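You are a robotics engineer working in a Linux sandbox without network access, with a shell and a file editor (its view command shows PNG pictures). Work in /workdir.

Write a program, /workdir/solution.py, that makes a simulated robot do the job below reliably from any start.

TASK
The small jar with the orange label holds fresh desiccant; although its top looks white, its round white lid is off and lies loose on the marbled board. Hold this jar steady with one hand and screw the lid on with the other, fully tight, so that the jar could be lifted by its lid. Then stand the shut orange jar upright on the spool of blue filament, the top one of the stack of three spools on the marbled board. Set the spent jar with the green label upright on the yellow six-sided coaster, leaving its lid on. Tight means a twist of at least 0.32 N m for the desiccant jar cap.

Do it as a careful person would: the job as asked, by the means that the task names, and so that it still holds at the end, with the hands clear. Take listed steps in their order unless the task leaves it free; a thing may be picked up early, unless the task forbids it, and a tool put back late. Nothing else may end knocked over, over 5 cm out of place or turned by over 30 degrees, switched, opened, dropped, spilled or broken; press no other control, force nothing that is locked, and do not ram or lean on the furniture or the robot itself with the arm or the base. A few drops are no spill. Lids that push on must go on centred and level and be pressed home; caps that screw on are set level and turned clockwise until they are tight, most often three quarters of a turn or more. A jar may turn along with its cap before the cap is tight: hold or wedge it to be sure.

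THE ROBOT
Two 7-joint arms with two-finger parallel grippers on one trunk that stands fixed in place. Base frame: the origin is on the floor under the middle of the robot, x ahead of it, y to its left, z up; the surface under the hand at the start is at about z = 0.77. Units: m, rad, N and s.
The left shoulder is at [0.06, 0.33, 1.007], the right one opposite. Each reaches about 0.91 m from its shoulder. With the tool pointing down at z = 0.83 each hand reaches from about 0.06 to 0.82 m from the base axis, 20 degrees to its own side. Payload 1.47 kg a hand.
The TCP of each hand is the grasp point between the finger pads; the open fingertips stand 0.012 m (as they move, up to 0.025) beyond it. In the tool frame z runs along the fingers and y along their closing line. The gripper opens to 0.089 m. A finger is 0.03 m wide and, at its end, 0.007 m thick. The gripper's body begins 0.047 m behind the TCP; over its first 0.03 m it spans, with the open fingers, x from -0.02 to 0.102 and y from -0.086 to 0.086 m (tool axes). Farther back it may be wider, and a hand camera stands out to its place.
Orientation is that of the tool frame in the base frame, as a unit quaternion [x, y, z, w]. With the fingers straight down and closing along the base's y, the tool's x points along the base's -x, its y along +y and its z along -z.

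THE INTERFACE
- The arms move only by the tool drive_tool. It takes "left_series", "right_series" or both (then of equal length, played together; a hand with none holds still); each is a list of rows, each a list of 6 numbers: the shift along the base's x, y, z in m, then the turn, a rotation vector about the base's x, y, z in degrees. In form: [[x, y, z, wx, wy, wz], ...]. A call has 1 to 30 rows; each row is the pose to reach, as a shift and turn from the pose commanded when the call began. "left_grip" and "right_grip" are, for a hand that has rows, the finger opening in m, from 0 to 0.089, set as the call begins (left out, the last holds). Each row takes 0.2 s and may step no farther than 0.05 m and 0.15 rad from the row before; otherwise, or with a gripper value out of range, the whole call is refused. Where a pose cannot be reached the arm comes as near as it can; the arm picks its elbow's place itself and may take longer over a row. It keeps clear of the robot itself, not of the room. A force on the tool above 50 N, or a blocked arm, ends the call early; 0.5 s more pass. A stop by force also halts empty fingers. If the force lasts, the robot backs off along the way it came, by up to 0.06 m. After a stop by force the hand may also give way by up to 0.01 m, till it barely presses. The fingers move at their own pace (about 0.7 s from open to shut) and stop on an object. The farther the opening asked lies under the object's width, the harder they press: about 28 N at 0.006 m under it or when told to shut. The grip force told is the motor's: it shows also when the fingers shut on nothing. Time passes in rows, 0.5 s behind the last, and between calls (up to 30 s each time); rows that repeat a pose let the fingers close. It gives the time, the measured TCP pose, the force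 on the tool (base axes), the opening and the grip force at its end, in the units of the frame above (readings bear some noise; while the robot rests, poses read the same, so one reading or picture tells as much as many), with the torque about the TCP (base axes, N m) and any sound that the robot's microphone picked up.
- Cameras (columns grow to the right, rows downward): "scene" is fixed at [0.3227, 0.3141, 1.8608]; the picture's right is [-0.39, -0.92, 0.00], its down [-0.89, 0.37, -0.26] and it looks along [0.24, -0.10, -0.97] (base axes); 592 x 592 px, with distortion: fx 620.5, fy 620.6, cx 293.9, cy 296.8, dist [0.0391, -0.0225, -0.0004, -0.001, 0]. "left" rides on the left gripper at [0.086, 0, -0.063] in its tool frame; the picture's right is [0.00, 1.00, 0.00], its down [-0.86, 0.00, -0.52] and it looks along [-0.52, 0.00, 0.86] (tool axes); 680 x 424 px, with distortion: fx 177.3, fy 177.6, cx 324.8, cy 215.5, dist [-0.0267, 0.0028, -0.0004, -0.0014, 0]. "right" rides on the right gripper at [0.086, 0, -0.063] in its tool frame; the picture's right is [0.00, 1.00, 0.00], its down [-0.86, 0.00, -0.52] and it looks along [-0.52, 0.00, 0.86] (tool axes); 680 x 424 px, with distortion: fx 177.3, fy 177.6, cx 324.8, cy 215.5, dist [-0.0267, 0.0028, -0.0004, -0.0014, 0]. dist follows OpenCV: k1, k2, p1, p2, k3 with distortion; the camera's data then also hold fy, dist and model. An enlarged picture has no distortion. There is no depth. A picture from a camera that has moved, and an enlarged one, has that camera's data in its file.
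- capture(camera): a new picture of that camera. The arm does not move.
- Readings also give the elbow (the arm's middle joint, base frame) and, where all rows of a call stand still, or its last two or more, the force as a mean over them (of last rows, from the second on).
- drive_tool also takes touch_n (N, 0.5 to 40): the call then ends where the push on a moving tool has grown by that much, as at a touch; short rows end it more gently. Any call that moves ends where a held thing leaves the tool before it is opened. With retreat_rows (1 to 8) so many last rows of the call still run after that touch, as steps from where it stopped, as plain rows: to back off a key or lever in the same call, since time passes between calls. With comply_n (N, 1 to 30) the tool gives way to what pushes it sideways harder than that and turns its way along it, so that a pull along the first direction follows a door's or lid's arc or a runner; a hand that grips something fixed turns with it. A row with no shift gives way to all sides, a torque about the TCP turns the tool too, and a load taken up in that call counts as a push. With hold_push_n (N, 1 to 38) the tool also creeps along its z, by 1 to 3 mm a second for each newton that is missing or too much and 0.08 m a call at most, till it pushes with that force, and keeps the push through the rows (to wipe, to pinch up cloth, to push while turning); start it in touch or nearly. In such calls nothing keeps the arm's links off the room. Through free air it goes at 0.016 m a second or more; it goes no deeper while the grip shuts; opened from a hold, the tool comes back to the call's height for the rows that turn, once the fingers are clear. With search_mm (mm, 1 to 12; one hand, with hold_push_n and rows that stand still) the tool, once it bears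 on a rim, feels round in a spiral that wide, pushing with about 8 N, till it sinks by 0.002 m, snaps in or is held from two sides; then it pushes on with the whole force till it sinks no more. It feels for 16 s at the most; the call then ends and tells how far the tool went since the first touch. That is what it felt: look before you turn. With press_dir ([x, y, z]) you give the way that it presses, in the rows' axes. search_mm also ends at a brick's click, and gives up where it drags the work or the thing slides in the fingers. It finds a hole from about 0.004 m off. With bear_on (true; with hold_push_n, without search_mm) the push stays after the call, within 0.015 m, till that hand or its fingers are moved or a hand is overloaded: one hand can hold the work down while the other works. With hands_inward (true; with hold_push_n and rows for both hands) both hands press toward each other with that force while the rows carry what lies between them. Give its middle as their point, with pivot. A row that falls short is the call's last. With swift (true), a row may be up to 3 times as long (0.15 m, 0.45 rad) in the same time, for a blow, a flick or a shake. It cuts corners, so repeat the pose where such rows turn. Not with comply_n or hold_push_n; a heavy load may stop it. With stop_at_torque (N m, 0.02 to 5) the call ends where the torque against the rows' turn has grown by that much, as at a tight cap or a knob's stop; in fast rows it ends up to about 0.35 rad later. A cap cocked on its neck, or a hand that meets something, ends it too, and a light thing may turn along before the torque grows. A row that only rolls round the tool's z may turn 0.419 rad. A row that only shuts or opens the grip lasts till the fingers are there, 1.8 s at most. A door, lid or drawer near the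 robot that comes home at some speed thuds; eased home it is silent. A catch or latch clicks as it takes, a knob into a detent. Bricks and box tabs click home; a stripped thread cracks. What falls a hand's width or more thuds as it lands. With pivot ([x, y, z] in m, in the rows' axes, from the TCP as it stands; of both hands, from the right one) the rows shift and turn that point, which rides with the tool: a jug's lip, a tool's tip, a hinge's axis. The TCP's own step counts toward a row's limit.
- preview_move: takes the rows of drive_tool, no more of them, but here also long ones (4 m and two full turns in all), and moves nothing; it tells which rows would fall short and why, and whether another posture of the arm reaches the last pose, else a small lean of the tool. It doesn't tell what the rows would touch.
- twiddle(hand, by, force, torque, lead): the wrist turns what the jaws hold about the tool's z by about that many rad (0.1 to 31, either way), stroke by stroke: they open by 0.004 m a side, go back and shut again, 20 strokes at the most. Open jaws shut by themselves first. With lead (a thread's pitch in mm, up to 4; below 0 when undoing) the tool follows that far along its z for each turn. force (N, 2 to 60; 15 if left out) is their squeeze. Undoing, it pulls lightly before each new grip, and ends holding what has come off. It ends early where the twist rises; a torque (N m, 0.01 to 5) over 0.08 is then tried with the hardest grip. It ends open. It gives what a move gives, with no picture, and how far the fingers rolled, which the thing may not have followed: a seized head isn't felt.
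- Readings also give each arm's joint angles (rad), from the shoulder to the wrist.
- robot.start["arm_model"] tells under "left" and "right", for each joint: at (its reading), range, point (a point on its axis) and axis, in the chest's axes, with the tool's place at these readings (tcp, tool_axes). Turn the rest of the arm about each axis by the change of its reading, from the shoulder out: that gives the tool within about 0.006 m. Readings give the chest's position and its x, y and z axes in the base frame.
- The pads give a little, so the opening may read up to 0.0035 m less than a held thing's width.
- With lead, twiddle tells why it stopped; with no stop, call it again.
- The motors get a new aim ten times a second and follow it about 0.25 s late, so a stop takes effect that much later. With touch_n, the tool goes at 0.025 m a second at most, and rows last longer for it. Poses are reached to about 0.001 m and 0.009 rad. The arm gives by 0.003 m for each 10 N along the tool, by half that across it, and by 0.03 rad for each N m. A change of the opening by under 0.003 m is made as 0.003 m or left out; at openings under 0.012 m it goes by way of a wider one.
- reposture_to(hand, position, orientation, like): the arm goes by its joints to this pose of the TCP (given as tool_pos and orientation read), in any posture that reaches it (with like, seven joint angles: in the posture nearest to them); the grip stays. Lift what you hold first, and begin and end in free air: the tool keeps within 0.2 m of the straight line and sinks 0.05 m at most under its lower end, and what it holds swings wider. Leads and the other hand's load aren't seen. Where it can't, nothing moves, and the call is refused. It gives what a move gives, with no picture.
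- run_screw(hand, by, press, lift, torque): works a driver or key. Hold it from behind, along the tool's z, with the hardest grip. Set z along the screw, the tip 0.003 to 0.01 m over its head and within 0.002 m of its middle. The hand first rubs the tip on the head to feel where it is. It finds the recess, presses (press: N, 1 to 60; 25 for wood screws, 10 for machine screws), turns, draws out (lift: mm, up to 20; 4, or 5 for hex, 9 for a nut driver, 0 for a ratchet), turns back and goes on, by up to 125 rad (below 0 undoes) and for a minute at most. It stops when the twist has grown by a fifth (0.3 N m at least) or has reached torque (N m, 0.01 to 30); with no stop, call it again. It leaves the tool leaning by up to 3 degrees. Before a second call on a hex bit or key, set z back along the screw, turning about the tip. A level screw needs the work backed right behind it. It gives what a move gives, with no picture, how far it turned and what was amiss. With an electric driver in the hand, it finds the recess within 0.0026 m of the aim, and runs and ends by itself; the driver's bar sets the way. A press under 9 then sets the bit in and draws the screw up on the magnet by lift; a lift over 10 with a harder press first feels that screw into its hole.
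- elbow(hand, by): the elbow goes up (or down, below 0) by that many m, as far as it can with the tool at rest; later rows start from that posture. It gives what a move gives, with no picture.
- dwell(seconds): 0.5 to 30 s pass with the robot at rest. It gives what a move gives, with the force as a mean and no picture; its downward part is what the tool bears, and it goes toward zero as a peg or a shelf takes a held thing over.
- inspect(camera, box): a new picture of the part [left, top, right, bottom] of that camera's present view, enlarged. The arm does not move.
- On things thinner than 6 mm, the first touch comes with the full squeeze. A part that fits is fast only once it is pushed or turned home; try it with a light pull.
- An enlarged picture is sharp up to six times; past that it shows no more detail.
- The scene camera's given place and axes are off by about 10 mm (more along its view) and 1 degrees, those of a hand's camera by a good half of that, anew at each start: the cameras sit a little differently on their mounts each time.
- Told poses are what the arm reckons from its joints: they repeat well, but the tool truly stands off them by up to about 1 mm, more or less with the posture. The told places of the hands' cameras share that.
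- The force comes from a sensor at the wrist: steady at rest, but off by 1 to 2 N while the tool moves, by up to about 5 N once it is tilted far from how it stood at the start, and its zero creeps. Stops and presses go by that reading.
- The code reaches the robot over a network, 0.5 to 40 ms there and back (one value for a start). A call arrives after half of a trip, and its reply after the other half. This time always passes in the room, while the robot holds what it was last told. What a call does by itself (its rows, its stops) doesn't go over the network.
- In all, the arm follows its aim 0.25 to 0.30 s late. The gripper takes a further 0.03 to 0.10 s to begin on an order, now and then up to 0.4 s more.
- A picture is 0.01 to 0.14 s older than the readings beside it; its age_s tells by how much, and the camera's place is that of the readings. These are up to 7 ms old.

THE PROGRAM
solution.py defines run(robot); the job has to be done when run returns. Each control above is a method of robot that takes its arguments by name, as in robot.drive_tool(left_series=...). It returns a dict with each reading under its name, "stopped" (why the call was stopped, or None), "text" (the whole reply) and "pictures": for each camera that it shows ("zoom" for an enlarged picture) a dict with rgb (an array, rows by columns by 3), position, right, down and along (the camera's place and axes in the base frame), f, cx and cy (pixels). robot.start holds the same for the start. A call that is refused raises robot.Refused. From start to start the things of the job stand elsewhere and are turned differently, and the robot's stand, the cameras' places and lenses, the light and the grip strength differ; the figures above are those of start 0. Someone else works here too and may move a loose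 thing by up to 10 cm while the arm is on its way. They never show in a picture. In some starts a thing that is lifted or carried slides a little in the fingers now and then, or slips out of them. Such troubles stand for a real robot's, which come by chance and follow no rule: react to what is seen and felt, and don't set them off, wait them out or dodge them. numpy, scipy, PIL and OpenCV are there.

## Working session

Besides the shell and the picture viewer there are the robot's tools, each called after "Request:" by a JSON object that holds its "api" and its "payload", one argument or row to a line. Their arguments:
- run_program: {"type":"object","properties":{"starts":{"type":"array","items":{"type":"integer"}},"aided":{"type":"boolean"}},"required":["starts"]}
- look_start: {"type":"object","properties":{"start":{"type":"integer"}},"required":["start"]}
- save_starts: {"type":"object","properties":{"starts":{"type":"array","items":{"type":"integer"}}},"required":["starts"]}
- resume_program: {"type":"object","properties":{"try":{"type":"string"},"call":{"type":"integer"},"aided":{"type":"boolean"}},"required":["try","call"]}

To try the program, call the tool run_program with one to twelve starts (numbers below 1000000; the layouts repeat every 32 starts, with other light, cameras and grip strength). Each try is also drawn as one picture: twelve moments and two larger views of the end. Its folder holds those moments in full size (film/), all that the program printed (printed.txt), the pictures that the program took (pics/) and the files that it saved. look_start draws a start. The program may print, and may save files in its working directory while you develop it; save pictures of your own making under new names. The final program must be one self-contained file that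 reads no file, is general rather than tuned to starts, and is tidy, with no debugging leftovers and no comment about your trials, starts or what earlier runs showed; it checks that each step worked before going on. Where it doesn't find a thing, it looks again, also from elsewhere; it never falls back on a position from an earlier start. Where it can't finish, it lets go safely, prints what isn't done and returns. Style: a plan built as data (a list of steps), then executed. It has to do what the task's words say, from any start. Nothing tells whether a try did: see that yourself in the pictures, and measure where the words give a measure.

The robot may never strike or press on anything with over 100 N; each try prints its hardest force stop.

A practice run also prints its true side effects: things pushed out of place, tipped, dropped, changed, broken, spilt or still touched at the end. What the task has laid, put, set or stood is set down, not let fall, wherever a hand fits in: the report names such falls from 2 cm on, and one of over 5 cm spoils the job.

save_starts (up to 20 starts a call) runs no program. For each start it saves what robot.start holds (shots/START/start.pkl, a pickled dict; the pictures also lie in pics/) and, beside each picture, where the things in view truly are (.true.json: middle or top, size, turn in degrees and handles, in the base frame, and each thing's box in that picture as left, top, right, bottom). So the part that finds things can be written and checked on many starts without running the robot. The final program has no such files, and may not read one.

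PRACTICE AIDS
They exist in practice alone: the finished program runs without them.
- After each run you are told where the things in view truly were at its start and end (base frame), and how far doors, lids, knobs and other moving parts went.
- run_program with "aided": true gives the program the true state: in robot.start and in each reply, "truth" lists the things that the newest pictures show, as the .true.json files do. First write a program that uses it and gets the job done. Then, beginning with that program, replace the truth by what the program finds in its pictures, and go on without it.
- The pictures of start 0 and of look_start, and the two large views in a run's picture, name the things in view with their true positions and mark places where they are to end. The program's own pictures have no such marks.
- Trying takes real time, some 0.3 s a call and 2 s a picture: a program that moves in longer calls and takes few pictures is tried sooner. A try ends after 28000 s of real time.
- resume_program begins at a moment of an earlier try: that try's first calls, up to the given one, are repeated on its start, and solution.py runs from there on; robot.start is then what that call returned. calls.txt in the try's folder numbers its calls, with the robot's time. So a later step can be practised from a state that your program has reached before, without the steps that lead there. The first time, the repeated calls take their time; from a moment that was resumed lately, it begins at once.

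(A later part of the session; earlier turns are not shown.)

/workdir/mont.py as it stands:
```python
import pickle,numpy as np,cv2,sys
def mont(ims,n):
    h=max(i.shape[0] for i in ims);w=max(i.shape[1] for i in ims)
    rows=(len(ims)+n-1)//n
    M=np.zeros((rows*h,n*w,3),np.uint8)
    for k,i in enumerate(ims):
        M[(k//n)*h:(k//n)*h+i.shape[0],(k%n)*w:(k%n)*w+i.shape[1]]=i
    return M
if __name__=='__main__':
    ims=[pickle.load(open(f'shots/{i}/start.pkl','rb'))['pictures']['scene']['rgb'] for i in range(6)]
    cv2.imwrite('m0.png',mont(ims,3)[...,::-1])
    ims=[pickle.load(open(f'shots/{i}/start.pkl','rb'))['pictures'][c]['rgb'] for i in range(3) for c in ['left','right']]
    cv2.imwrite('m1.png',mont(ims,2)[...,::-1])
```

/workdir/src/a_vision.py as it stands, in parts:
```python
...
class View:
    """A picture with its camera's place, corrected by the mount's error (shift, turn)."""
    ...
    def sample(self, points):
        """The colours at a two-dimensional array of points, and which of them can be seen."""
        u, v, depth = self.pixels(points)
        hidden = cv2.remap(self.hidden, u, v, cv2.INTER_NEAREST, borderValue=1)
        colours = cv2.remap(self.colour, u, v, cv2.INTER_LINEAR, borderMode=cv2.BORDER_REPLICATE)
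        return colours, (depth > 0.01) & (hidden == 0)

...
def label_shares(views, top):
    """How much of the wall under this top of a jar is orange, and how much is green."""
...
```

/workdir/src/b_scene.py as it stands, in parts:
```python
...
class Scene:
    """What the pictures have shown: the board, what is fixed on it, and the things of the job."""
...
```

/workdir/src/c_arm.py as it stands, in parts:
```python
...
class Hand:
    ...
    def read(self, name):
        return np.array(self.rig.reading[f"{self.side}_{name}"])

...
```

```bash
cd /workdir && ls runs/011_start3 && ls runs/011_start3/pics | wc -l && ls -l --time-style=full-iso runs/011_start3/pics | awk '{print $7,$9}' | grep png | sed -n '1,12p;60,64p' ; head -150 runs/011_start3/log.txt | cut -c1-230
```

```text
calls.txt
film
film.png
log.txt
pics
printed.txt
solution.py
surveys.pkl
344
00:00:00.000000000 000_left.png
00:00:00.000000000 000_right.png
00:00:00.000000000 000_scene.png
00:00:00.000000000 006_left.png
00:00:00.000000000 007_zoom.png
00:00:00.000000000 009_left.png
00:00:00.000000000 012_left.png
00:00:00.000000000 014_left.png
00:00:00.000000000 016_left.png
00:00:00.000000000 020_left.png
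00:00:00.000000000 031_left.png
00:00:00.000000000 034_left.png
00:00:00.000000000 219_left.png
00:00:00.000000000 235_left.png
00:00:00.000000000 236_zoom.png
00:00:00.000000000 238_left.png
00:00:00.000000000 240_left.png
> survey
  #1 t2.5 r [0.3194, -0.0306, 0.9992] w 0.0888 F [-0.3, 0.2, 0.7] Tz -0.01 -0.07 {'hand': 'right'}   q [0.6, -0.5, -0.2, 2.8, 1.5, 1.0, -2.2]
  #2 t3.7 l [0.4203, 0.4201, 1.1598] w 0.0888 F [0.1, -0.1, 0.2] Tz 0.0 -0.01 {'hand': 'left'}   q [-0.6, -0.3, 0.2, 1.8, 0.1, 1.7, 2.5]
  #3 t4.7 l [0.4202, 0.4201, 1.1596] w 0.0888 F [0.0, 0.1, 0.1] Tz -0.01 0.0 {'left_grip': 0.089}   q [-0.6, -0.3, 0.2, 1.8, 0.1, 1.7, 2.5]
  #4 t6.4 l [0.5999, 0.4004, 1.1705] w 0.0888 F [0.1, 0.4, 0.2] Tz -0.02 -0.06 {}   q [-0.5, 0.0, 0.3, 1.6, 0.2, 1.3, 2.7]
  #5 cap [('jar', [415, 329, 815], 84.0, 0), ('jar', [500, 420, 815], -90.0, 0), ('ter', [442, 546, 789], 97.0, 0), ('cap', [390, 200, 792], -90.0, 0), ('cap', [500, 420, 842], -90.0, 0)]
  #7 t8.3 l [0.4596, 0.4198, 1.05] w 0.0888 F [0.1, -0.1, -0.1] Tz -0.01 -0.07 {}   q [-0.5, -0.3, 0.3, 2.1, 0.1, 1.3, 2.5]
  #8 cap [('jar', [415, 329, 815], 84.0, 0), ('jar', [500, 420, 815], -90.0, 0), ('ter', [442, 546, 789], 97.0, 0), ('cap', [500, 420, 842], -90.0, 0), ('cap', [390, 200, 792], -90.0, 0)]
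  #9 t13.4 l [0.4001, 0.4397, 1.0297] w 0.0888 F [0.2, -0.1, 0.1] Tz -0.01 -0.01 {}   q [-0.2, -0.4, -0.1, 2.3, -0.0, 1.3, -0.1]
  #10 cap [('jar', [415, 329, 815], 84.0, 0), ('jar', [500, 420, 815], -90.0, 0), ('ter', [442, 546, 789], 97.0, 0), ('cap', [500, 420, 842], -90.0, 0), ('cap', [390, 200, 792], -90.0, 0)]
  #11 t16.6 l [0.43, 0.2196, 1.0199] w 0.0888 F [0.0, 0.2, -0.1] Tz 0.0 0.0 {}   q [-0.3, -0.4, 0.5, 2.2, 0.2, 1.3, 1.7]
  #12 cap [('jar', [415, 329, 815], 84.0, 0), ('jar', [500, 420, 815], -90.0, 0), ('ter', [442, 546, 789], 97.0, 0), ('cap', [390, 200, 792], -90.0, 0), ('cap', [500, 420, 842], -90.0, 0)]
  #13 t18.2 l [0.4199, 0.2802, 1.0005] w 0.0888 F [-0.2, -0.2, 0.0] Tz 0.0 0.01 {}   q [-0.3, -0.4, 0.2, 2.3, 0.5, 1.3, 1.2]
  #14 cap [('jar', [415, 329, 815], 84.0, 0), ('jar', [500, 420, 815], -90.0, 0), ('ter', [442, 546, 789], 97.0, 0), ('cap', [390, 200, 792], -90.0, 0), ('cap', [500, 420, 842], -90.0, 0)]
  search h0.198 [(0.86, [0.813, 0.383, 0.0])]
  search h0.059 [(0.87, [0.416, 0.329, 0.0]), (0.53, [0.503, 0.423, 0.0])]
  search h0.062 [(0.95, [0.5, 0.42, 0.0]), (0.47, [0.415, 0.332, 0.0])]
  search h0.071 [(0.92, [0.498, 0.421, 0.0]), (0.61, [0.762, 0.359, 0.0])]
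  search h0.062 [(0.6, [0.795, 0.471, 0.198])]
  search h0.007 [(0.62, [0.44, 0.544, 0.0])]
  search h0.012 [(0.91, [0.39, 0.2, 0.0])]
things {'spool': ([0.813, 0.383, 0.0], 0.198), 'orange': ([0.416, 0.329, 0.0], 0.059), 'green': ([0.498, 0.421, 0.0], 0.071), 'coaster': ([0.44, 0.544, 0.0], 0.007), 'lid': ([0.39, 0.2, 0.0], 0.012)} mount [ 0.004   0.0084  0.0026
> move_jar_to_work_place
> best_heading 0.08
< best_heading -70.0
  #16 t27.2 l [0.4163, 0.3296, 0.8907] w 0.0799 F [0.0, 0.0, 0.0] Tz -0.01 -0.04 {'left_grip': 0.08}   q [-0.4, -0.3, 0.4, 2.6, 0.2, 0.9, 1.8]
> sight orange
  #17 cap [('jar', [415, 329, 815], 84.0, 0), ('jar', [500, 420, 815], -90.0, 0), ('ter', [442, 546, 789], 97.0, 0), ('cap', [500, 420, 842], -90.0, 0), ('cap', [390, 200, 792], -90.0, 0)]
  search h0.059 [(0.74, [0.416, 0.327, 0.0])]
< sight True
  place [0.416 0.329 0.   ]
  #18 t30.8 l [0.4161, 0.3291, 0.8202] w 0.0799 F [-0.1, 0.1, 0.2] Tz 0.0 -0.01 {'touch_n': 5}   q [-0.4, -0.1, 0.5, 2.6, 0.1, 0.6, 1.8]
> take orange 0.035 0.022
  #19 t31.9 l [0.4161, 0.3292, 0.8204] w 0.0571 F [-0.1, 0.1, 0.4] Tz 0.0 -0.02 {'left_grip': 0.04}   q [-0.4, -0.1, 0.5, 2.6, 0.1, 0.6, 1.8]
  #20 t33.3 l [0.4157, 0.3287, 0.8427] w 0.0571 F [0.1, 0.1, -1.1] Tz -0.01 0.0 {}   q [-0.4, -0.2, 0.4, 2.6, 0.1, 0.7, 1.8]
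> best_heading 0.072
< best_heading -70.0
  #22 t34.7 l [0.3897, 0.3099, 0.8425] w 0.0571 F [0.1, 0.2, -0.9] Tz 0.0 -0.04 {}   q [-0.4, -0.3, 0.5, 2.7, 0.2, 0.7, 1.8]
  #23 t36.8 l [0.3905, 0.3099, 0.8203] w 0.0571 F [-0.6, 0.3, 1.1] Tz 0.0 -0.01 {'touch_n': 3} stopped in row 8 (left hand): the force on the tool changed by as much as was asked; the commanded pose now li  q [-0.4, -0.2, 0.5, 2.7
> let_go 0.0
  #24 t37.8 l [0.3905, 0.3099, 0.8203] w 0.0725 F [-0.1, 0.1, 0.0] Tz -0.01 -0.02 {'left_grip': 0.072}   q [-0.4, -0.2, 0.5, 2.7, 0.2, 0.6, 1.8]
  #25 t39.5 l [0.39, 0.3103, 0.8907] w 0.0725 F [0.0, 0.1, -0.2] Tz -0.02 -0.01 {}   q [-0.4, -0.4, 0.4, 2.6, 0.2, 0.9, 1.8]
> sight orange
  #26 cap [('jar', [390, 310, 815], 83.0, 0), ('jar', [500, 420, 815], -90.0, 0), ('ter', [442, 546, 789], 97.0, 0), ('cap', [390, 200, 792], -90.0, 0), ('cap', [500, 420, 842], -90.0, 0)]
  search h0.059 [(0.84, [0.392, 0.309, 0.0])]
< sight True
  place [0.3905 0.3099 0.    ]
> set_lid
> best_heading 0.072
< best_heading -50.0
> measure lid -50.0
  #28 t41.5 l [0.4454, 0.1334, 0.8962] w 0.0725 F [0.0, 0.2, 0.1] Tz 0.0 0.01 {'left_grip': 0.072}   q [-0.3, -0.0, 0.8, 2.3, 0.0, 0.9, 2.7]
  #29 cap [('jar', [390, 310, 815], 83.0, 0), ('jar', [500, 420, 815], -90.0, 0), ('ter', [442, 546, 789], 97.0, 0), ('cap', [390, 200, 792], -90.0, 0), ('cap', [500, 420, 842], -90.0, 0)]
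  disc [0.3912 0.2006 0.7974] 1.0
< measure 0.011563092578119605
  place [0.3912 0.2006 0.    ]
  #31 t43.0 l [0.3913, 0.2016, 0.8903] w 0.0725 F [0.0, 0.0, 0.0] Tz 0.0 -0.03 {'left_grip': 0.072}   q [-0.3, -0.4, 0.7, 2.6, 0.3, 0.9, 2.4]
> sight lid
  #32 cap [('jar', [390, 310, 815], 83.0, 0), ('jar', [500, 420, 815], -90.0, 0), ('ter', [442, 546, 789], 97.0, 0), ('cap', [390, 200, 792], -90.0, 0), ('cap', [500, 420, 842], -90.0, 0)]
  search h0.012 [(0.93, [0.39, 0.201, 0.0])]
< sight True
  place [0.3912 0.2006 0.    ]
  #33 t44.2 l [0.3912, 0.2001, 0.8612] w 0.0725 F [0.0, 0.2, 0.1] Tz -0.01 -0.04 {}   q [-0.3, -0.3, 0.7, 2.6, 0.3, 0.8, 2.4]
  #34 t48.1 l [0.3912, 0.2009, 0.8034] w 0.0732 F [-0.7, 0.5, 2.7] Tz -0.01 -0.03 {'touch_n': 3} stopped in row 17 (left hand): the force on the tool changed by as much as was asked; the commanded pose now l  q [-0.4, -0.1, 0.8, 2
  #35 t49.1 l [0.3916, 0.2003, 0.8081] w 0.0725 F [0.1, 0.0, -0.1] Tz 0.0 -0.03 {}   q [-0.4, -0.1, 0.8, 2.6, 0.1, 0.6, 2.6]
> take lid 0.023 0.02
  #36 t50.0 l [0.3917, 0.2005, 0.8095] w 0.0581 F [0.1, 0.1, 0.1] Tz -0.01 -0.03 {'left_grip': 0.04}   q [-0.4, -0.1, 0.7, 2.6, 0.1, 0.6, 2.5]
  #37 t51.4 l [0.3911, 0.2003, 0.8283] w 0.0581 F [0.0, 0.2, -0.2] Tz -0.01 -0.02 {}   q [-0.3, -0.2, 0.7, 2.6, 0.2, 0.6, 2.5]
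> measure orange -50.1583579943661
  #38 t52.5 l [0.436, 0.2362, 0.8836] w 0.0403 F [0.2, 0.1, -0.1] Tz -0.01 -0.04 {} stopped in row 4 (left hand): the held thing left the tool; the commanded pose is now the measured one  q [-0.4, -0.2, 0.6, 2.5, 0.2, 0.8, 2.4]
! measure stopped in row 4 (left hand): the held thing left the tool; the commanded pose is now the measured one
! set_lid stopped in row 4 (left hand): the held thing left the tool; the commanded pose is now the measured one
> recover
  #39 t53.5 l [0.4362, 0.2362, 0.8835] w 0.0725 F [0.0, 0.1, 0.0] Tz -0.01 -0.01 {'left_grip': 0.072}   q [-0.4, -0.2, 0.6, 2.5, 0.2, 0.8, 2.4]
  #40 t54.4 l [0.4362, 0.2362, 0.8835] w 0.0725 F [0.0, 0.0, 0.0] Tz -0.02 -0.03 {}   q [-0.4, -0.2, 0.6, 2.5, 0.2, 0.8, 2.4]
  #41 t55.6 l [0.4362, 0.2364, 0.9107] w 0.0725 F [0.1, 0.2, -0.2] Tz -0.01 -0.04 {}   q [-0.4, -0.2, 0.6, 2.4, 0.2, 0.9, 2.4]
> survey
  #42 t57.1 l [0.4356, 0.2359, 1.0355] w 0.0888 F [0.0, 0.1, -0.1] Tz 0.0 -0.02 {'left_grip': 0.089}   q [-0.4, -0.4, 0.5, 2.2, 0.2, 1.3, 2.3]
  #43 t59.3 l [0.6006, 0.4006, 1.175] w 0.0888 F [0.1, 0.4, -0.7] Tz -0.02 -0.04 {}   q [-0.6, 0.0, 0.4, 1.5, 0.2, 1.3, 2.7]
  #44 cap [('jar', [390, 310, 815], 83.0, 0), ('jar', [500, 420, 815], -90.0, 0), ('ter', [442, 546, 789], 97.0, 0), ('cap', [408, 213, 792], -95.0, 0), ('cap', [500, 420, 842], -90.0, 0)]
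  #46 t61.1 l [0.4596, 0.4199, 1.0557] w 0.0888 F [0.0, 0.1, 0.2] Tz -0.01 0.01 {}   q [-0.6, -0.3, 0.3, 2.0, 0.1, 1.3, 2.5]
  #47 cap [('jar', [390, 310, 815], 83.0, 0), ('jar', [500, 420, 815], -90.0, 0), ('ter', [442, 546, 789], 97.0, 0), ('cap', [500, 420, 842], -90.0, 0), ('cap', [408, 213, 792], -95.0, 0)]
  #48 t66.3 l [0.3999, 0.4401, 1.0354] w 0.0888 F [0.1, 0.2, 0.0] Tz -0.01 0.02 {}   q [-0.3, -0.4, -0.0, 2.2, -0.0, 1.3, -0.1]
  #49 cap [('jar', [390, 310, 815], 83.0, 0), ('jar', [500, 420, 815], -90.0, 0), ('ter', [442, 546, 789], 97.0, 0), ('cap', [500, 420, 842], -90.0, 0), ('cap', [408, 213, 792], -95.0, 0)]
  #50 t69.5 l [0.4302, 0.2195, 1.0259] w 0.0888 F [-0.1, 0.1, -0.1] Tz 0.0 0.01 {}   q [-0.3, -0.4, 0.5, 2.2, 0.2, 1.3, 1.7]
  #51 cap [('jar', [390, 310, 815], 83.0, 0), ('jar', [500, 420, 815], -90.0, 0), ('ter', [442, 546, 789], 97.0, 0), ('cap', [408, 213, 792], -95.0, 0), ('cap', [500, 420, 842], -90.0, 0)]
  #52 t71.1 l [0.42, 0.2799, 1.0051] w 0.0888 F [0.1, 0.1, 0.1] Tz -0.01 -0.05 {}   q [-0.3, -0.4, 0.2, 2.3, 0.5, 1.3, 1.2]
  #53 cap [('jar', [390, 310, 815], 83.0, 0), ('jar', [500, 420, 815], -90.0, 0), ('ter', [442, 546, 789], 97.0, 0), ('cap', [408, 213, 792], -95.0, 0), ('cap', [500, 420, 842], -90.0, 0)]
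  search h0.198 [(0.86, [0.812, 0.383, 0.0])]
  search h0.059 [(0.82, [0.391, 0.31, 0.0]), (0.52, [0.504, 0.423, 0.0])]
  search h0.062 [(0.94, [0.501, 0.42, 0.0]), (0.46, [0.389, 0.312, 0.0])]
  search h0.071 [(0.91, [0.499, 0.421, 0.0]), (0.59, [0.759, 0.362, 0.0])]
  search h0.062 [(0.63, [0.807, 0.47, 0.198])]
  search h0.007 [(0.62, [0.439, 0.546, 0.0])]
  search h0.012 [(0.93, [0.409, 0.214, 0.0])]
things {'spool': ([0.812, 0.383, 0.0], 0.198), 'orange': ([0.391, 0.31, 0.0], 0.059), 'green': ([0.501, 0.42, 0.0], 0.062), 'coaster': ([0.439, 0.546, 0.0], 0.007), 'lid': ([0.409, 0.214, 0.0], 0.012)} mount [ 0.004   0.0084  0.00
> set_lid
> best_heading 0.072
< best_heading -40.0
> measure lid -40.0
  #55 t78.2 l [0.4757, 0.1586, 0.8954] w 0.072 F [-0.2, 0.2, 0.1] Tz -0.02 -0.03 {'left_grip': 0.072}   q [-0.4, 0.0, 0.8, 2.2, -0.0, 0.9, 2.9]
  #56 cap [('jar', [390, 310, 815], 83.0, 0), ('jar', [500, 420, 815], -90.0, 0), ('ter', [442, 546, 789], 97.0, 0), ('cap', [408, 213, 792], -95.0, 0), ('cap', [500, 420, 842], -90.0, 0)]
  disc [0.4091 0.2141 0.7978] 1.0
< measure 0.012029242482682556
  place [0.4091 0.2141 0.    ]
  #58 t79.6 l [0.4089, 0.2145, 0.89] w 0.072 F [0.0, 0.0, 0.0] Tz 0.0 -0.04 {'left_grip': 0.072}   q [-0.4, -0.3, 0.8, 2.5, 0.3, 0.9, 2.5]
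> sight lid
  #59 cap [('jar', [390, 310, 815], 83.0, 0), ('jar', [500, 420, 815], -90.0, 0), ('ter', [442, 546, 789], 97.0, 0), ('cap', [408, 213, 792], -95.0, 0), ('cap', [500, 420, 842], -90.0, 0)]
  search h0.012 [(0.96, [0.408, 0.214, 0.0])]
< sight True
  place [0.4091 0.2141 0.    ]
  #60 t80.8 l [0.4085, 0.2137, 0.8606] w 0.072 F [-0.1, 0.1, 0.2] Tz -0.01 -0.01 {}   q [-0.5, -0.2, 0.8, 2.6, 0.2, 0.8, 2.6]
  #61 t84.7 l [0.4093, 0.2142, 0.8038] w 0.072 F [-0.3, 0.4, 1.5] Tz -0.03 -0.07 {'touch_n': 3} stopped in row 17 (left hand): the force on the tool changed by as much as was asked; the commanded pose now l  q [-0.5, -0.0, 0.9, 2.
  #62 t85.7 l [0.4093, 0.214, 0.8089] w 0.072 F [-0.1, 0.0, 0.0] Tz 0.0 -0.04 {}   q [-0.5, -0.1, 0.9, 2.6, 0.1, 0.6, 2.7]
> take lid 0.023 0.02
  #63 t86.6 l [0.4093, 0.214, 0.8089] w 0.0576 F [0.0, 0.1, 0.1] Tz 0.0 -0.08 {'left_grip': 0.04}   q [-0.5, -0.1, 0.9, 2.6, 0.1, 0.6, 2.7]
  #64 t87.9 l [0.4087, 0.2143, 0.8291] w 0.0576 F [0.1, 0.2, -0.2] Tz -0.01 -0.03 {}   q [-0.5, -0.1, 0.8, 2.6, 0.2, 0.6, 2.6]
> measure orange -39.98613896194996
  #65 t89.5 l [0.4572, 0.2553, 0.8955] w 0.0576 F [-0.1, 0.1, -0.4] Tz 0.0 -0.05 {}   q [-0.6, -0.2, 0.7, 2.4, 0.1, 0.9, 2.5]
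  #66 cap [('jar', [390, 310, 815], 83.0, 0), ('jar', [500, 420, 815], -90.0, 0), ('ter', [442, 546, 789], 97.0, 0), ('cap', [456, 256, 878], -95.0, 0), ('cap', [500, 420, 842], -90.0, 0)]
  disc [0.3915 0.3107 0.8448] 1.0
< measure 0.05900016154625498
  place [0.3915 0.3107 0.    ]
  #68 t91.3 l [0.3919, 0.3097, 0.886] w 0.0576 F [0.1, 0.1, 0.0] Tz -0.01 -0.04 {}   q [-0.5, -0.4, 0.6, 2.6, 0.3, 0.9, 2.3]
  #69 t92.3 l [0.3915, 0.3108, 0.8797] w 0.0576 F [0.1, 0.1, 0.0] Tz -0.01 -0.04 {}   q [-0.5, -0.4, 0.6, 2.6, 0.3, 0.9, 2.3]
  #70 t94.1 l [0.3911, 0.3111, 0.8625] w 0.0576 F [0.0, 0.3, 0.5] Tz -0.01 0.0 {'touch_n': 3} stopped in row 7 (left hand): the force on the tool changed by as much as was asked; the commanded pose now li  q [-0.5, -0.4, 0.6, 2.7,
> let_go 0.0
  #71 t95.1 l [0.3911, 0.3111, 0.8624] w 0.0715 F [0.0, 0.1, 0.0] Tz -0.01 -0.03 {'left_grip': 0.072}   q [-0.5, -0.4, 0.6, 2.7, 0.3, 0.8, 2.3]
  #72 t96.2 l [0.3907, 0.3112, 0.8904] w 0.0715 F [0.1, 0.2, -0.1] Tz 0.0 -0.01 {}   q [-0.5, -0.4, 0.6, 2.6, 0.3, 0.9, 2.3]
> best_heading 0.072
< best_heading -40.0
> measure orange -40.0
  #74 t97.6 l [0.4576, 0.2552, 0.896] w 0.0715 F [-0.1, 0.2, 0.0] Tz -0.01 -0.02 {'left_grip': 0.072}   q [-0.6, -0.2, 0.7, 2.4, 0.1, 0.9, 2.5]
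  #75 cap [('jar', [391, 311, 815], 83.0, 0), ('jar', [500, 420, 815], -90.0, 0), ('ter', [442, 546, 789], 97.0, 0), ('cap', [391, 311, 845], -95.0, 0), ('cap', [500, 420, 842], -90.0, 0)]
  disc [0.3913 0.3119 0.851 ] 1.0
< measure 0.06517374729338976
  place [0.3913 0.3119 0.    ]
> screw_lid
> hold_jar 90
  #77 t100.1 l [0.3918, 0.3437, 0.9257] w 0.0715 F [-0.1, -0.2, -0.1] Tz 0.0 0.0 {'left_grip': 0.072}   q [-0.4, -0.3, 0.1, 2.5, 0.5, 1.1, 1.0]
  #78 t102.4 r [0.3904, 0.2318, 0.9212] w 0.0799 F [0.1, 0.2, 0.8] Tz -0.01 -0.02 {'right_grip': 0.08}   q [0.8, 0.4, 0.1, 2.0, 2.0, 0.7, -2.5]
> sight orange
  #79 cap [('jar', [391, 311, 815], 83.0, 0), ('jar', [500, 420, 815], -90.0, 0), ('ter', [442, 546, 789], 97.0, 0), ('cap', [391, 311, 845], -95.0, 0), ('cap', [500, 420, 842], -90.0, 0)]
  search h0.065 [(0.63, [0.39, 0.311, 0.0])]
< sight True
  place [0.3913 0.3119 0.    ]
  #80 t104.0 r [0.3922, 0.232, 0.8622] w 0.0799 F [0.4, 0.6, 0.4] Tz 0.0 0.02 {}   q [0.8, 0.5, 0.1, 2.0, 2.1, 0.8, -2.6]
  #81 t107.7 r [0.3924, 0.2318, 0.809] w 0.0799 F [0.0, 0.3, 0.7] Tz -0.01 -0.02 {'touch_n': 3} stopped in row 16 (right hand): the force on the tool changed by as much as was asked; the commanded pose now   q [0.8, 0.6, 0.1, 1.9,
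  #82 t108.6 r [0.3897, 0.232, 0.8119] w 0.0799 F [0.2, 0.0, 0.7] Tz -0.01 -0.01 {}   q [0.8, 0.6, 0.1, 2.0, 2.2, 0.8, -2.7]
> sight orange
```

```bash
cd /workdir && sed -n '151,215p' runs/011_start3/log.txt | cut -c1-200 | sed 's/ q \[.*//' ; grep -n "set_on_coaster" runs/011_start3/log.txt
```

```text
  #83 cap [('jar', [391, 311, 815], 83.0, 0), ('jar', [500, 420, 815], -90.0, 0), ('ter', [442, 546, 789], 97.0, 0), ('cap', [391, 311, 845], -95.0, 0), ('cap', [500, 420, 842], -90.0, 0)]
  search h0.065 [(0.95, [0.391, 0.311, 0.0])]
< sight True
  place [0.3913 0.3119 0.    ]
  #84 t112.4 r [0.3918, 0.3057, 0.812] w 0.0799 F [0.0, 0.1, 0.6] Tz -0.02 -0.04 {'touch_n': 5}  
  #85 t113.6 r [0.3919, 0.3057, 0.8123] w 0.0569 F [0.2, -0.1, 1.2] Tz -0.01 -0.03 {'right_grip': 0.04}  
> sight orange
  #86 cap [('jar', [392, 312, 815], 83.0, 0), ('jar', [500, 420, 815], -90.0, 0), ('ter', [442, 546, 789], 97.0, 0), ('cap', [392, 312, 845], -95.0, 0), ('cap', [500, 420, 842], -90.0, 0)]
  search h0.065 [(1.0, [0.392, 0.311, 0.0])]
< sight True
  place [0.3913 0.3119 0.    ]
  #87 t114.9 l [0.3918, 0.3438, 0.9257] w 0.0677 F [0.1, -0.1, 0.1] Tz -0.02 -0.05 {'left_grip': 0.068}  
  #88 t116.6 l [0.39, 0.3141, 0.8617] w 0.0677 F [0.0, 0.2, -0.1] Tz -0.03 -0.01 {}  
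  #89 t117.6 l [0.3899, 0.3141, 0.8619] w 0.0581 F [-0.4, 0.1, 1.0] Tz -0.02 -0.01 {'left_grip': 0.04}  
  #90 t118.3 l [0.3899, 0.3141, 0.8619] w 0.0581 F [-0.5, -0.4, 2.0] Tz -0.02 -0.01 {}  
  #91 t122.7 l [0.393, 0.3147, 0.861] w 0.0581 F [-0.4, -0.4, 3.0] Tz 0.04 -0.08 {'stop_at_torque': 0.15}  
  #92 t123.6 l [0.3935, 0.3136, 0.8599] w 0.0679 F [-0.1, 0.0, 0.0] Tz 0.01 -0.07 {'left_grip': 0.068}  
  #93 t126.3 l [0.3894, 0.3142, 0.8618] w 0.0679 F [-0.1, 0.1, 0.1] Tz -0.02 -0.05 {}  
  #94 t127.7 l [0.3895, 0.3143, 0.862] w 0.0576 F [0.7, 0.5, 0.0] Tz -0.01 -0.06 {'left_grip': 0.04}  
  #95 t128.4 l [0.3898, 0.314, 0.862] w 0.0576 F [-0.6, 1.5, 2.8] Tz -0.02 -0.1 {}  
  #96 t132.8 l [0.393, 0.3142, 0.8611] w 0.0576 F [1.4, 2.1, 2.6] Tz 0.04 -0.05 {'stop_at_torque': 0.15}  
  #97 t133.7 l [0.3927, 0.3137, 0.8591] w 0.0679 F [0.1, -0.2, -0.2] Tz -0.02 0.01 {'left_grip': 0.068}  
  #98 t136.7 l [0.3897, 0.3133, 0.8616] w 0.0679 F [0.0, 0.2, -0.1] Tz -0.02 -0.03 {}  
  #99 t137.6 l [0.3899, 0.3135, 0.8618] w 0.0581 F [0.5, 0.7, 0.5] Tz -0.01 -0.03 {'left_grip': 0.04}  
  #100 t138.4 l [0.39, 0.3135, 0.8618] w 0.0581 F [-1.5, -0.1, 5.1] Tz 0.0 -0.06 {}  
  #101 t142.7 l [0.3932, 0.3136, 0.8611] w 0.0581 F [-0.2, -0.1, 4.4] Tz 0.01 -0.02 {'stop_at_torque': 0.15}  
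  #102 t144.1 l [0.3931, 0.3135, 0.8611] w 0.0684 F [0.0, -0.1, 0.0] Tz -0.02 -0.05 {'left_grip': 0.068}  
  #103 t147.0 l [0.3892, 0.314, 0.8584] w 0.0684 F [0.1, 0.2, 0.2] Tz -0.03 -0.02 {}  
  #104 t148.0 l [0.3891, 0.3143, 0.8582] w 0.0576 F [1.0, 1.0, 0.4] Tz 0.01 -0.04 {'left_grip': 0.04}  
  #105 t148.7 l [0.3892, 0.3143, 0.8582] w 0.0576 F [-0.5, 0.2, 3.1] Tz 0.01 -0.06 {}  
  #106 t150.3 l [0.3899, 0.315, 0.8582] w 0.0576 F [1.5, -0.3, 0.5] Tz -0.12 0.15 {'stop_at_torque': 0.15} stopped in row 6 (left hand): the torque grew by the amount asked; the commanded pose is now 
! screw_lid stopped in row 6 (left hand): the torque grew by the amount asked; the commanded pose is now the measured one
> recover
  #107 t151.3 l [0.3905, 0.315, 0.8582] w 0.072 F [0.1, 0.0, 0.0] Tz -0.01 0.0 {'left_grip': 0.072}  
  #108 t152.8 l [0.3823, 0.3349, 0.9039] w 0.072 F [-0.1, 0.0, -0.1] Tz 0.0 0.01 {}  
  #109 t153.8 l [0.3829, 0.3349, 0.9101] w 0.072 F [0.0, 0.0, -0.2] Tz -0.03 -0.01 {}  
  #110 t154.7 r [0.3917, 0.3055, 0.8122] w 0.0797 F [0.1, 0.3, 1.2] Tz -0.02 -0.01 {'right_grip': 0.08}  
  #111 t156.7 r [0.391, 0.2254, 0.8272] w 0.0797 F [0.2, 0.2, 0.8] Tz -0.02 -0.02 {}  
  #112 t158.0 r [0.3911, 0.2255, 0.9365] w 0.0797 F [-0.1, 0.2, 1.4] Tz -0.03 -0.05 {}  
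  #113 t160.1 r [0.3199, -0.0301, 1.0051] w 0.0797 F [0.3, 0.3, 1.0] Tz -0.02 -0.01 {}  
> survey
  #114 t161.7 l [0.3824, 0.3346, 1.0362] w 0.0888 F [0.0, 0.2, -0.2] Tz -0.02 0.0 {'left_grip': 0.089}  
  #115 t164.1 l [0.6009, 0.3999, 1.1751] w 0.0888 F [-0.1, 0.0, -0.1] Tz -0.01 -0.03 {}  
  #116 cap [('jar', [392, 311, 815], 82.0, 0), ('jar', [500, 420, 815], -90.0, 0), ('ter', [442, 546, 789], 97.0, 0), ('cap', [500, 420, 842], -90.0, 0)]
  #118 t165.9 l [0.4594, 0.4198, 1.0559] w 0.0888 F [0.0, 0.1, -0.1] Tz -0.01 -0.03 {}  
  #119 cap [('jar', [392, 311, 815], 82.0, 0), ('jar', [500, 420, 815], -90.0, 0), ('ter', [442, 546, 789], 97.0, 0), ('cap', [500, 420, 842], -90.0, 0), ('cap', [392, 311, 843], 40.0, 0)]
  #120 t171.1 l [0.4004, 0.4404, 1.0362] w 0.0888 F [0.0, -0.1, 0.0] Tz -0.01 0.01 {}  
  #121 cap [('jar', [392, 311, 815], 82.0, 0), ('jar', [500, 420, 815], -90.0, 0), ('ter', [442, 546, 789], 97.0, 0), ('cap', [500, 420, 842], -90.0, 0), ('cap', [392, 311, 843], 40.0, 0)]
  #122 t174.3 l [0.4297, 0.22, 1.0258] w 0.0888 F [0.0, 0.2, -0.1] Tz -0.01 -0.04 {}  
  #123 cap [('jar', [392, 311, 815], 82.0, 0), ('jar', [500, 420, 815], -90.0, 0), ('ter', [442, 546, 789], 97.0, 0), ('cap', [392, 311, 843], 40.0, 0), ('cap', [500, 420, 842], -90.0, 0)]
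  #124 t175.8 l [0.4205, 0.2799, 1.0058] w 0.0888 F [0.1, -0.2, 0.0] Tz -0.01 -0.05 {}  
  #125 cap [('jar', [392, 311, 815], 82.0, 0), ('jar', [500, 420, 815], -90.0, 0), ('ter', [442, 546, 789], 97.0, 0), ('cap', [392, 311, 843], 40.0, 0), ('cap', [500, 420, 842], -90.0, 0)]
  search h0.198 [(0.85, [0.813, 0.383, 0.0])]
  search h0.059 [(0.54, [0.5, 0.42, 0.0]), (0.48, [0.387, 0.31, 0.0])]
  search h0.062 [(0.95, [0.5, 0.42, 0.0]), (0.78, [0.392, 0.311, 0.0])]
  search h0.071 [(0.9, [0.498, 0.421, 0.0]), (0.61, [0.393, 0.314, 0.0])]
  search h0.062 [(0.63, [0.803, 0.471, 0.198])]
  search h0.007 [(0.61, [0.44, 0.544, 0.0])]
  search h0.012 [(0.42, [0.511, 0.416, 0.0])]
  #126 t184.1 l [0.4398, 0.2201, 0.9859] w 0.0888 F [-0.1, 0.2, 0.1] Tz 0.0 -0.05 {}  
  #127 cap [('jar', [392, 311, 815], 82.0, 0), ('jar', [500, 420, 815], -90.0, 0), ('ter', [442, 546, 789], 97.0, 0), ('cap', [392, 311, 843], 40.0, 0), ('cap', [500, 420, 842], -90.0, 0)]
  #128 t185.9 l [0.5194, 0.3406, 1.0258] w 0.0888 F [-0.1, 0.1, 0.0] Tz -0.02 0.03 {}  
  #129 cap [('jar', [392, 311, 815], 82.0, 0), ('jar', [500, 420, 815], -90.0, 0), ('ter', [442, 546, 789], 97.0, 0), ('cap', [500, 420, 842], -90.0, 0), ('cap', [392, 311, 843], 40.0, 0)]
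  #130 t187.9 l [0.5201, 0.5497, 1.0255] w 0.0888 F [0.0, 0.1, 0.0] Tz -0.02 0.01 {}  
  #131 cap [('jar', [392, 311, 815], 82.0, 0), ('jar', [500, 420, 815], -90.0, 0), ('ter', [442, 546, 789], 97.0, 0), ('cap', [500, 420, 842], -90.0, 0), ('cap', [392, 311, 843], 40.0, 0)]
464:> set_on_coaster
494:! set_on_coaster the coaster is no longer where it was
521:> set_on_coaster
566:! set_on_coaster the coaster does not stay in one place
593:> set_on_coaster
713:> set_on_coaster
734:! set_on_coaster the coaster is no longer where it was
```

```bash
cd /workdir && cat > dev/lg.sh <<'E'
#!/bin/sh
# usage: lg.sh run from to
sed -n "$2,$3p" runs/$1/log.txt | sed -e 's/ q \[.*//' -e "s/('jar', \[500, 420, 815\], -90.0, 0),\? \?//" -e "s/('cap', \[500, 420, 842\], -90.0, 0),\? \?//" -e 's/; the commanded.*//' -e 's/stopped in row//' -e 's/the force on the tool changed by as much as was asked/TOUCH/' -e "s/[][',()]//g" | grep -v '^[<>] \(sight\|best_heading\) [a-z0]' | cut -c1-170
E
chmod +x dev/lg.sh; grep -n "Tz" runs/011_start3/log.txt | awk -F: '$1>250 && $1<420' | grep -i "torque" | sed -e 's/ q \[.*//' | cut -c1-150; dev/lg.sh 011_start3 464 494; dev/lg.sh 011_start3 536 566
```

```text
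341:  #193 t290.6 l [0.3936, 0.3138, 0.8618] w 0.0576 F [-0.3, -0.1, 0.8] Tz -0.3 0.29 {'stop_at_torque': 0.15} stopped in row 9 (left hand): the torq
> set_on_coaster
< best_heading -70.0
  #263 t409.4 l 0.4997 0.419 0.8904 w 0.0799 F -0.3 0.0 -0.1 Tz -0.01 -0.02 {left_grip: 0.08}  
  #264 cap jar 395 312 815 81.0 0 ter 442 546 789 97.0 0 cap 395 312 842 11.0 0
  search h0.062 0.9 0.501 0.42 0.0
< sight True
  place 0.5  0.42 0.  
  #265 t413.0 l 0.5 0.4202 0.8213 w 0.0799 F -0.1 0.0 0.1 Tz -0.01 0.03 {touch_n: 5}  
> take green 0.035 0.022
  #266 t414.1 l 0.4999 0.4202 0.8214 w 0.0581 F -0.4 0.0 0.2 Tz -0.01 0.01 {left_grip: 0.04}  
  #267 t415.5 l 0.5 0.4203 0.8434 w 0.0581 F 0.1 0.2 -1.3 Tz -0.01 0.01 {}  
< best_heading -70.0
  #269 t417.5 l 0.441 0.5445 0.8436 w 0.0581 F -0.2 -0.4 2.3 Tz -0.02 0.02 {}  
  #270 cap jar 395 312 815 81.0 0 jar 444 538 822 -87.0 12 ter 425 583 789 96.0 0 cap 446 533 848 -87.0 12 cap 395 312 842 11.0 0
  search h0.007 0.01 0.441 0.553 0.0
  search h0.007 0.61 0.427 0.582 0.0
< sight False
  place 0.427 0.582 0.   
< best_heading -70.0
  #272 t418.8 l 0.4275 0.5812 0.8436 w 0.0581 F 0.0 -1.0 5.2 Tz -0.02 0.01 {}  
  #273 cap jar 395 312 815 81.0 0 jar 430 575 822 -87.0 13 ter 411 619 790 97.0 1 cap 432 569 848 -87.0 13 cap 395 312 842 11.0 0
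  search h0.007 0.02 0.427 0.59 0.0
  search h0.007 0.47 0.413 0.623 0.0
! sight the coaster is no longer where it was
! set_on_coaster the coaster is no longer where it was
  #298 t457.2 l 0.4138 0.6201 0.8425 w 0.0581 F 0.0 0.1 -1.1 Tz -0.02 -0.02 {}  
  #299 cap jar 395 312 815 81.0 0 jar 414 621 837 -87.0 1 ter 411 619 789 97.0 0 cap 414 621 864 -87.0 1
  search h0.007 0.42 0.409 0.615 0.0
< sight False
  place 0.409 0.615 0.   
< best_heading -70.0
  #301 t458.2 l 0.409 0.6144 0.8427 w 0.0581 F -0.1 0.1 -1.0 Tz -0.02 -0.01 {}  
  #302 cap jar 395 312 815 81.0 0 jar 409 615 837 -87.0 1 ter 411 619 789 97.0 0 cap 409 615 864 -87.0 1
  search h0.007 0.49 0.416 0.62 0.0
< sight False
  place 0.416 0.62  0.   
< best_heading -70.0
  #304 t459.3 l 0.4164 0.6206 0.8428 w 0.0581 F -0.1 0.2 -1.1 Tz -0.02 0.0 {}  
  #305 cap jar 395 312 815 81.0 0 jar 416 621 837 -87.0 1 ter 411 619 789 97.0 0 cap 417 621 864 -87.0 1
  search h0.007 0.46 0.407 0.617 0.0
< sight False
  place 0.407 0.617 0.   
< best_heading -70.0
  #307 t460.3 l 0.4067 0.6169 0.8427 w 0.0581 F -0.1 0.0 -1.0 Tz -0.03 -0.02 {}  
  #308 cap jar 395 312 815 81.0 0 jar 407 618 837 -87.0 1 ter 411 619 789 97.0 0 cap 407 618 864 -87.0 1
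  search h0.007 0.61 0.413 0.621 0.0
< sight False
  place 0.413 0.621 0.   
! set_on_coaster the coaster does not stay in one place
```

```bash
cd /workdir && cat > dev/v7.py <<'E'
import pickle,time,sys,glob
sys.path.insert(0,'.')
for f in 'a_vision b_scene'.split(): exec(open(f'src/{f}.py').read())
from mont import mont
from PIL import Image
np.set_printoptions(precision=3,suppress=True,linewidth=200)
def load(S):
    V=[]
    for pic,o,a,h in S['views']:
        v=View(pic,np.zeros(6)); v.origin,v.axes,v.hidden=o,a,h.copy(); V.append(v)
    return V
if __name__=='__main__':
    SS=pickle.load(open('runs/011_start3/surveys.pkl','rb'))
    for S in SS[:4]:
        V=load(S)
        for p in ((0.5,0.42,0.848),(0.392,0.311,0.848)):
            print(len(V),p,[{k:round(float(x),2) for k,x in label_shares([v],np.array(p)).items()} for v in V[:5]])
    V=load(SS[2]); sc=Scene(V[1:5],SS[2]['board'])
    ims=[]
    for v in V[:5]:
        im=v.picture['rgb'].copy(); im[v.hidden>0,0]=160; ims.append(im)
    im=(np.exp(V[1].sample(sc.area)[0])-10).clip(0,255).astype(np.uint8); im[sc.margins==0]//=3
    for x,y,_,_ in sc.fixed: cv2.circle(im,(int((y+.3)/.004),int((x-.16)/.004)),1,(255,0,0),-1)
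    ims.append(cv2.resize(im,None,fx=2.2,fy=2.2))
    Image.fromarray(mont(ims,2)).save('m0.png')
E
python3 dev/v7.py
```

```text
5 (0.5, 0.42, 0.848) [{'orange': 0.0, 'green': 0.0}, {'orange': 0.0, 'green': 0.02}, {'orange': 0.0, 'green': 0.0}, {'orange': 0.0, 'green': 0.0}, {'orange': 0.0, 'green': 0.0}]
5 (0.392, 0.311, 0.848) [{'orange': 0.0, 'green': 0.0}, {'orange': 0.14, 'green': 0.0}, {'orange': 0.03, 'green': 0.0}, {'orange': 0.0, 'green': 0.0}, {'orange': 0.0, 'green': 0.0}]
5 (0.5, 0.42, 0.848) [{'orange': 0.0, 'green': 0.0}, {'orange': 0.0, 'green': 0.03}, {'orange': 0.0, 'green': 0.0}, {'orange': 0.0, 'green': 0.0}, {'orange': 0.0, 'green': 0.0}]
5 (0.392, 0.311, 0.848) [{'orange': 0.0, 'green': 0.0}, {'orange': 0.51, 'green': 0.0}, {'orange': 0.36, 'green': 0.0}, {'orange': 0.0, 'green': 0.0}, {'orange': 0.0, 'green': 0.0}]
5 (0.5, 0.42, 0.848) [{'orange': 0.0, 'green': 0.0}, {'orange': 0.0, 'green': 0.0}, {'orange': 0.0, 'green': 0.0}, {'orange': 0.0, 'green': 0.0}, {'orange': 0.0, 'green': 0.0}]
5 (0.392, 0.311, 0.848) [{'orange': 0.0, 'green': 0.0}, {'orange': 0.4, 'green': 0.0}, {'orange': 0.31, 'green': 0.0}, {'orange': 0.0, 'green': 0.0}, {'orange': 0.0, 'green': 0.0}]
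9 (0.5, 0.42, 0.848) [{'orange': 0.0, 'green': 0.0}, {'orange': 0.0, 'green': 0.0}, {'orange': 0.0, 'green': 0.0}, {'orange': 0.0, 'green': 0.0}, {'orange': 0.0, 'green': 0.0}]
9 (0.392, 0.311, 0.848) [{'orange': 0.0, 'green': 0.0}, {'orange': 0.4, 'green': 0.0}, {'orange': 0.31, 'green': 0.0}, {'orange': 0.0, 'green': 0.0}, {'orange': 0.0, 'green': 0.0}]
```

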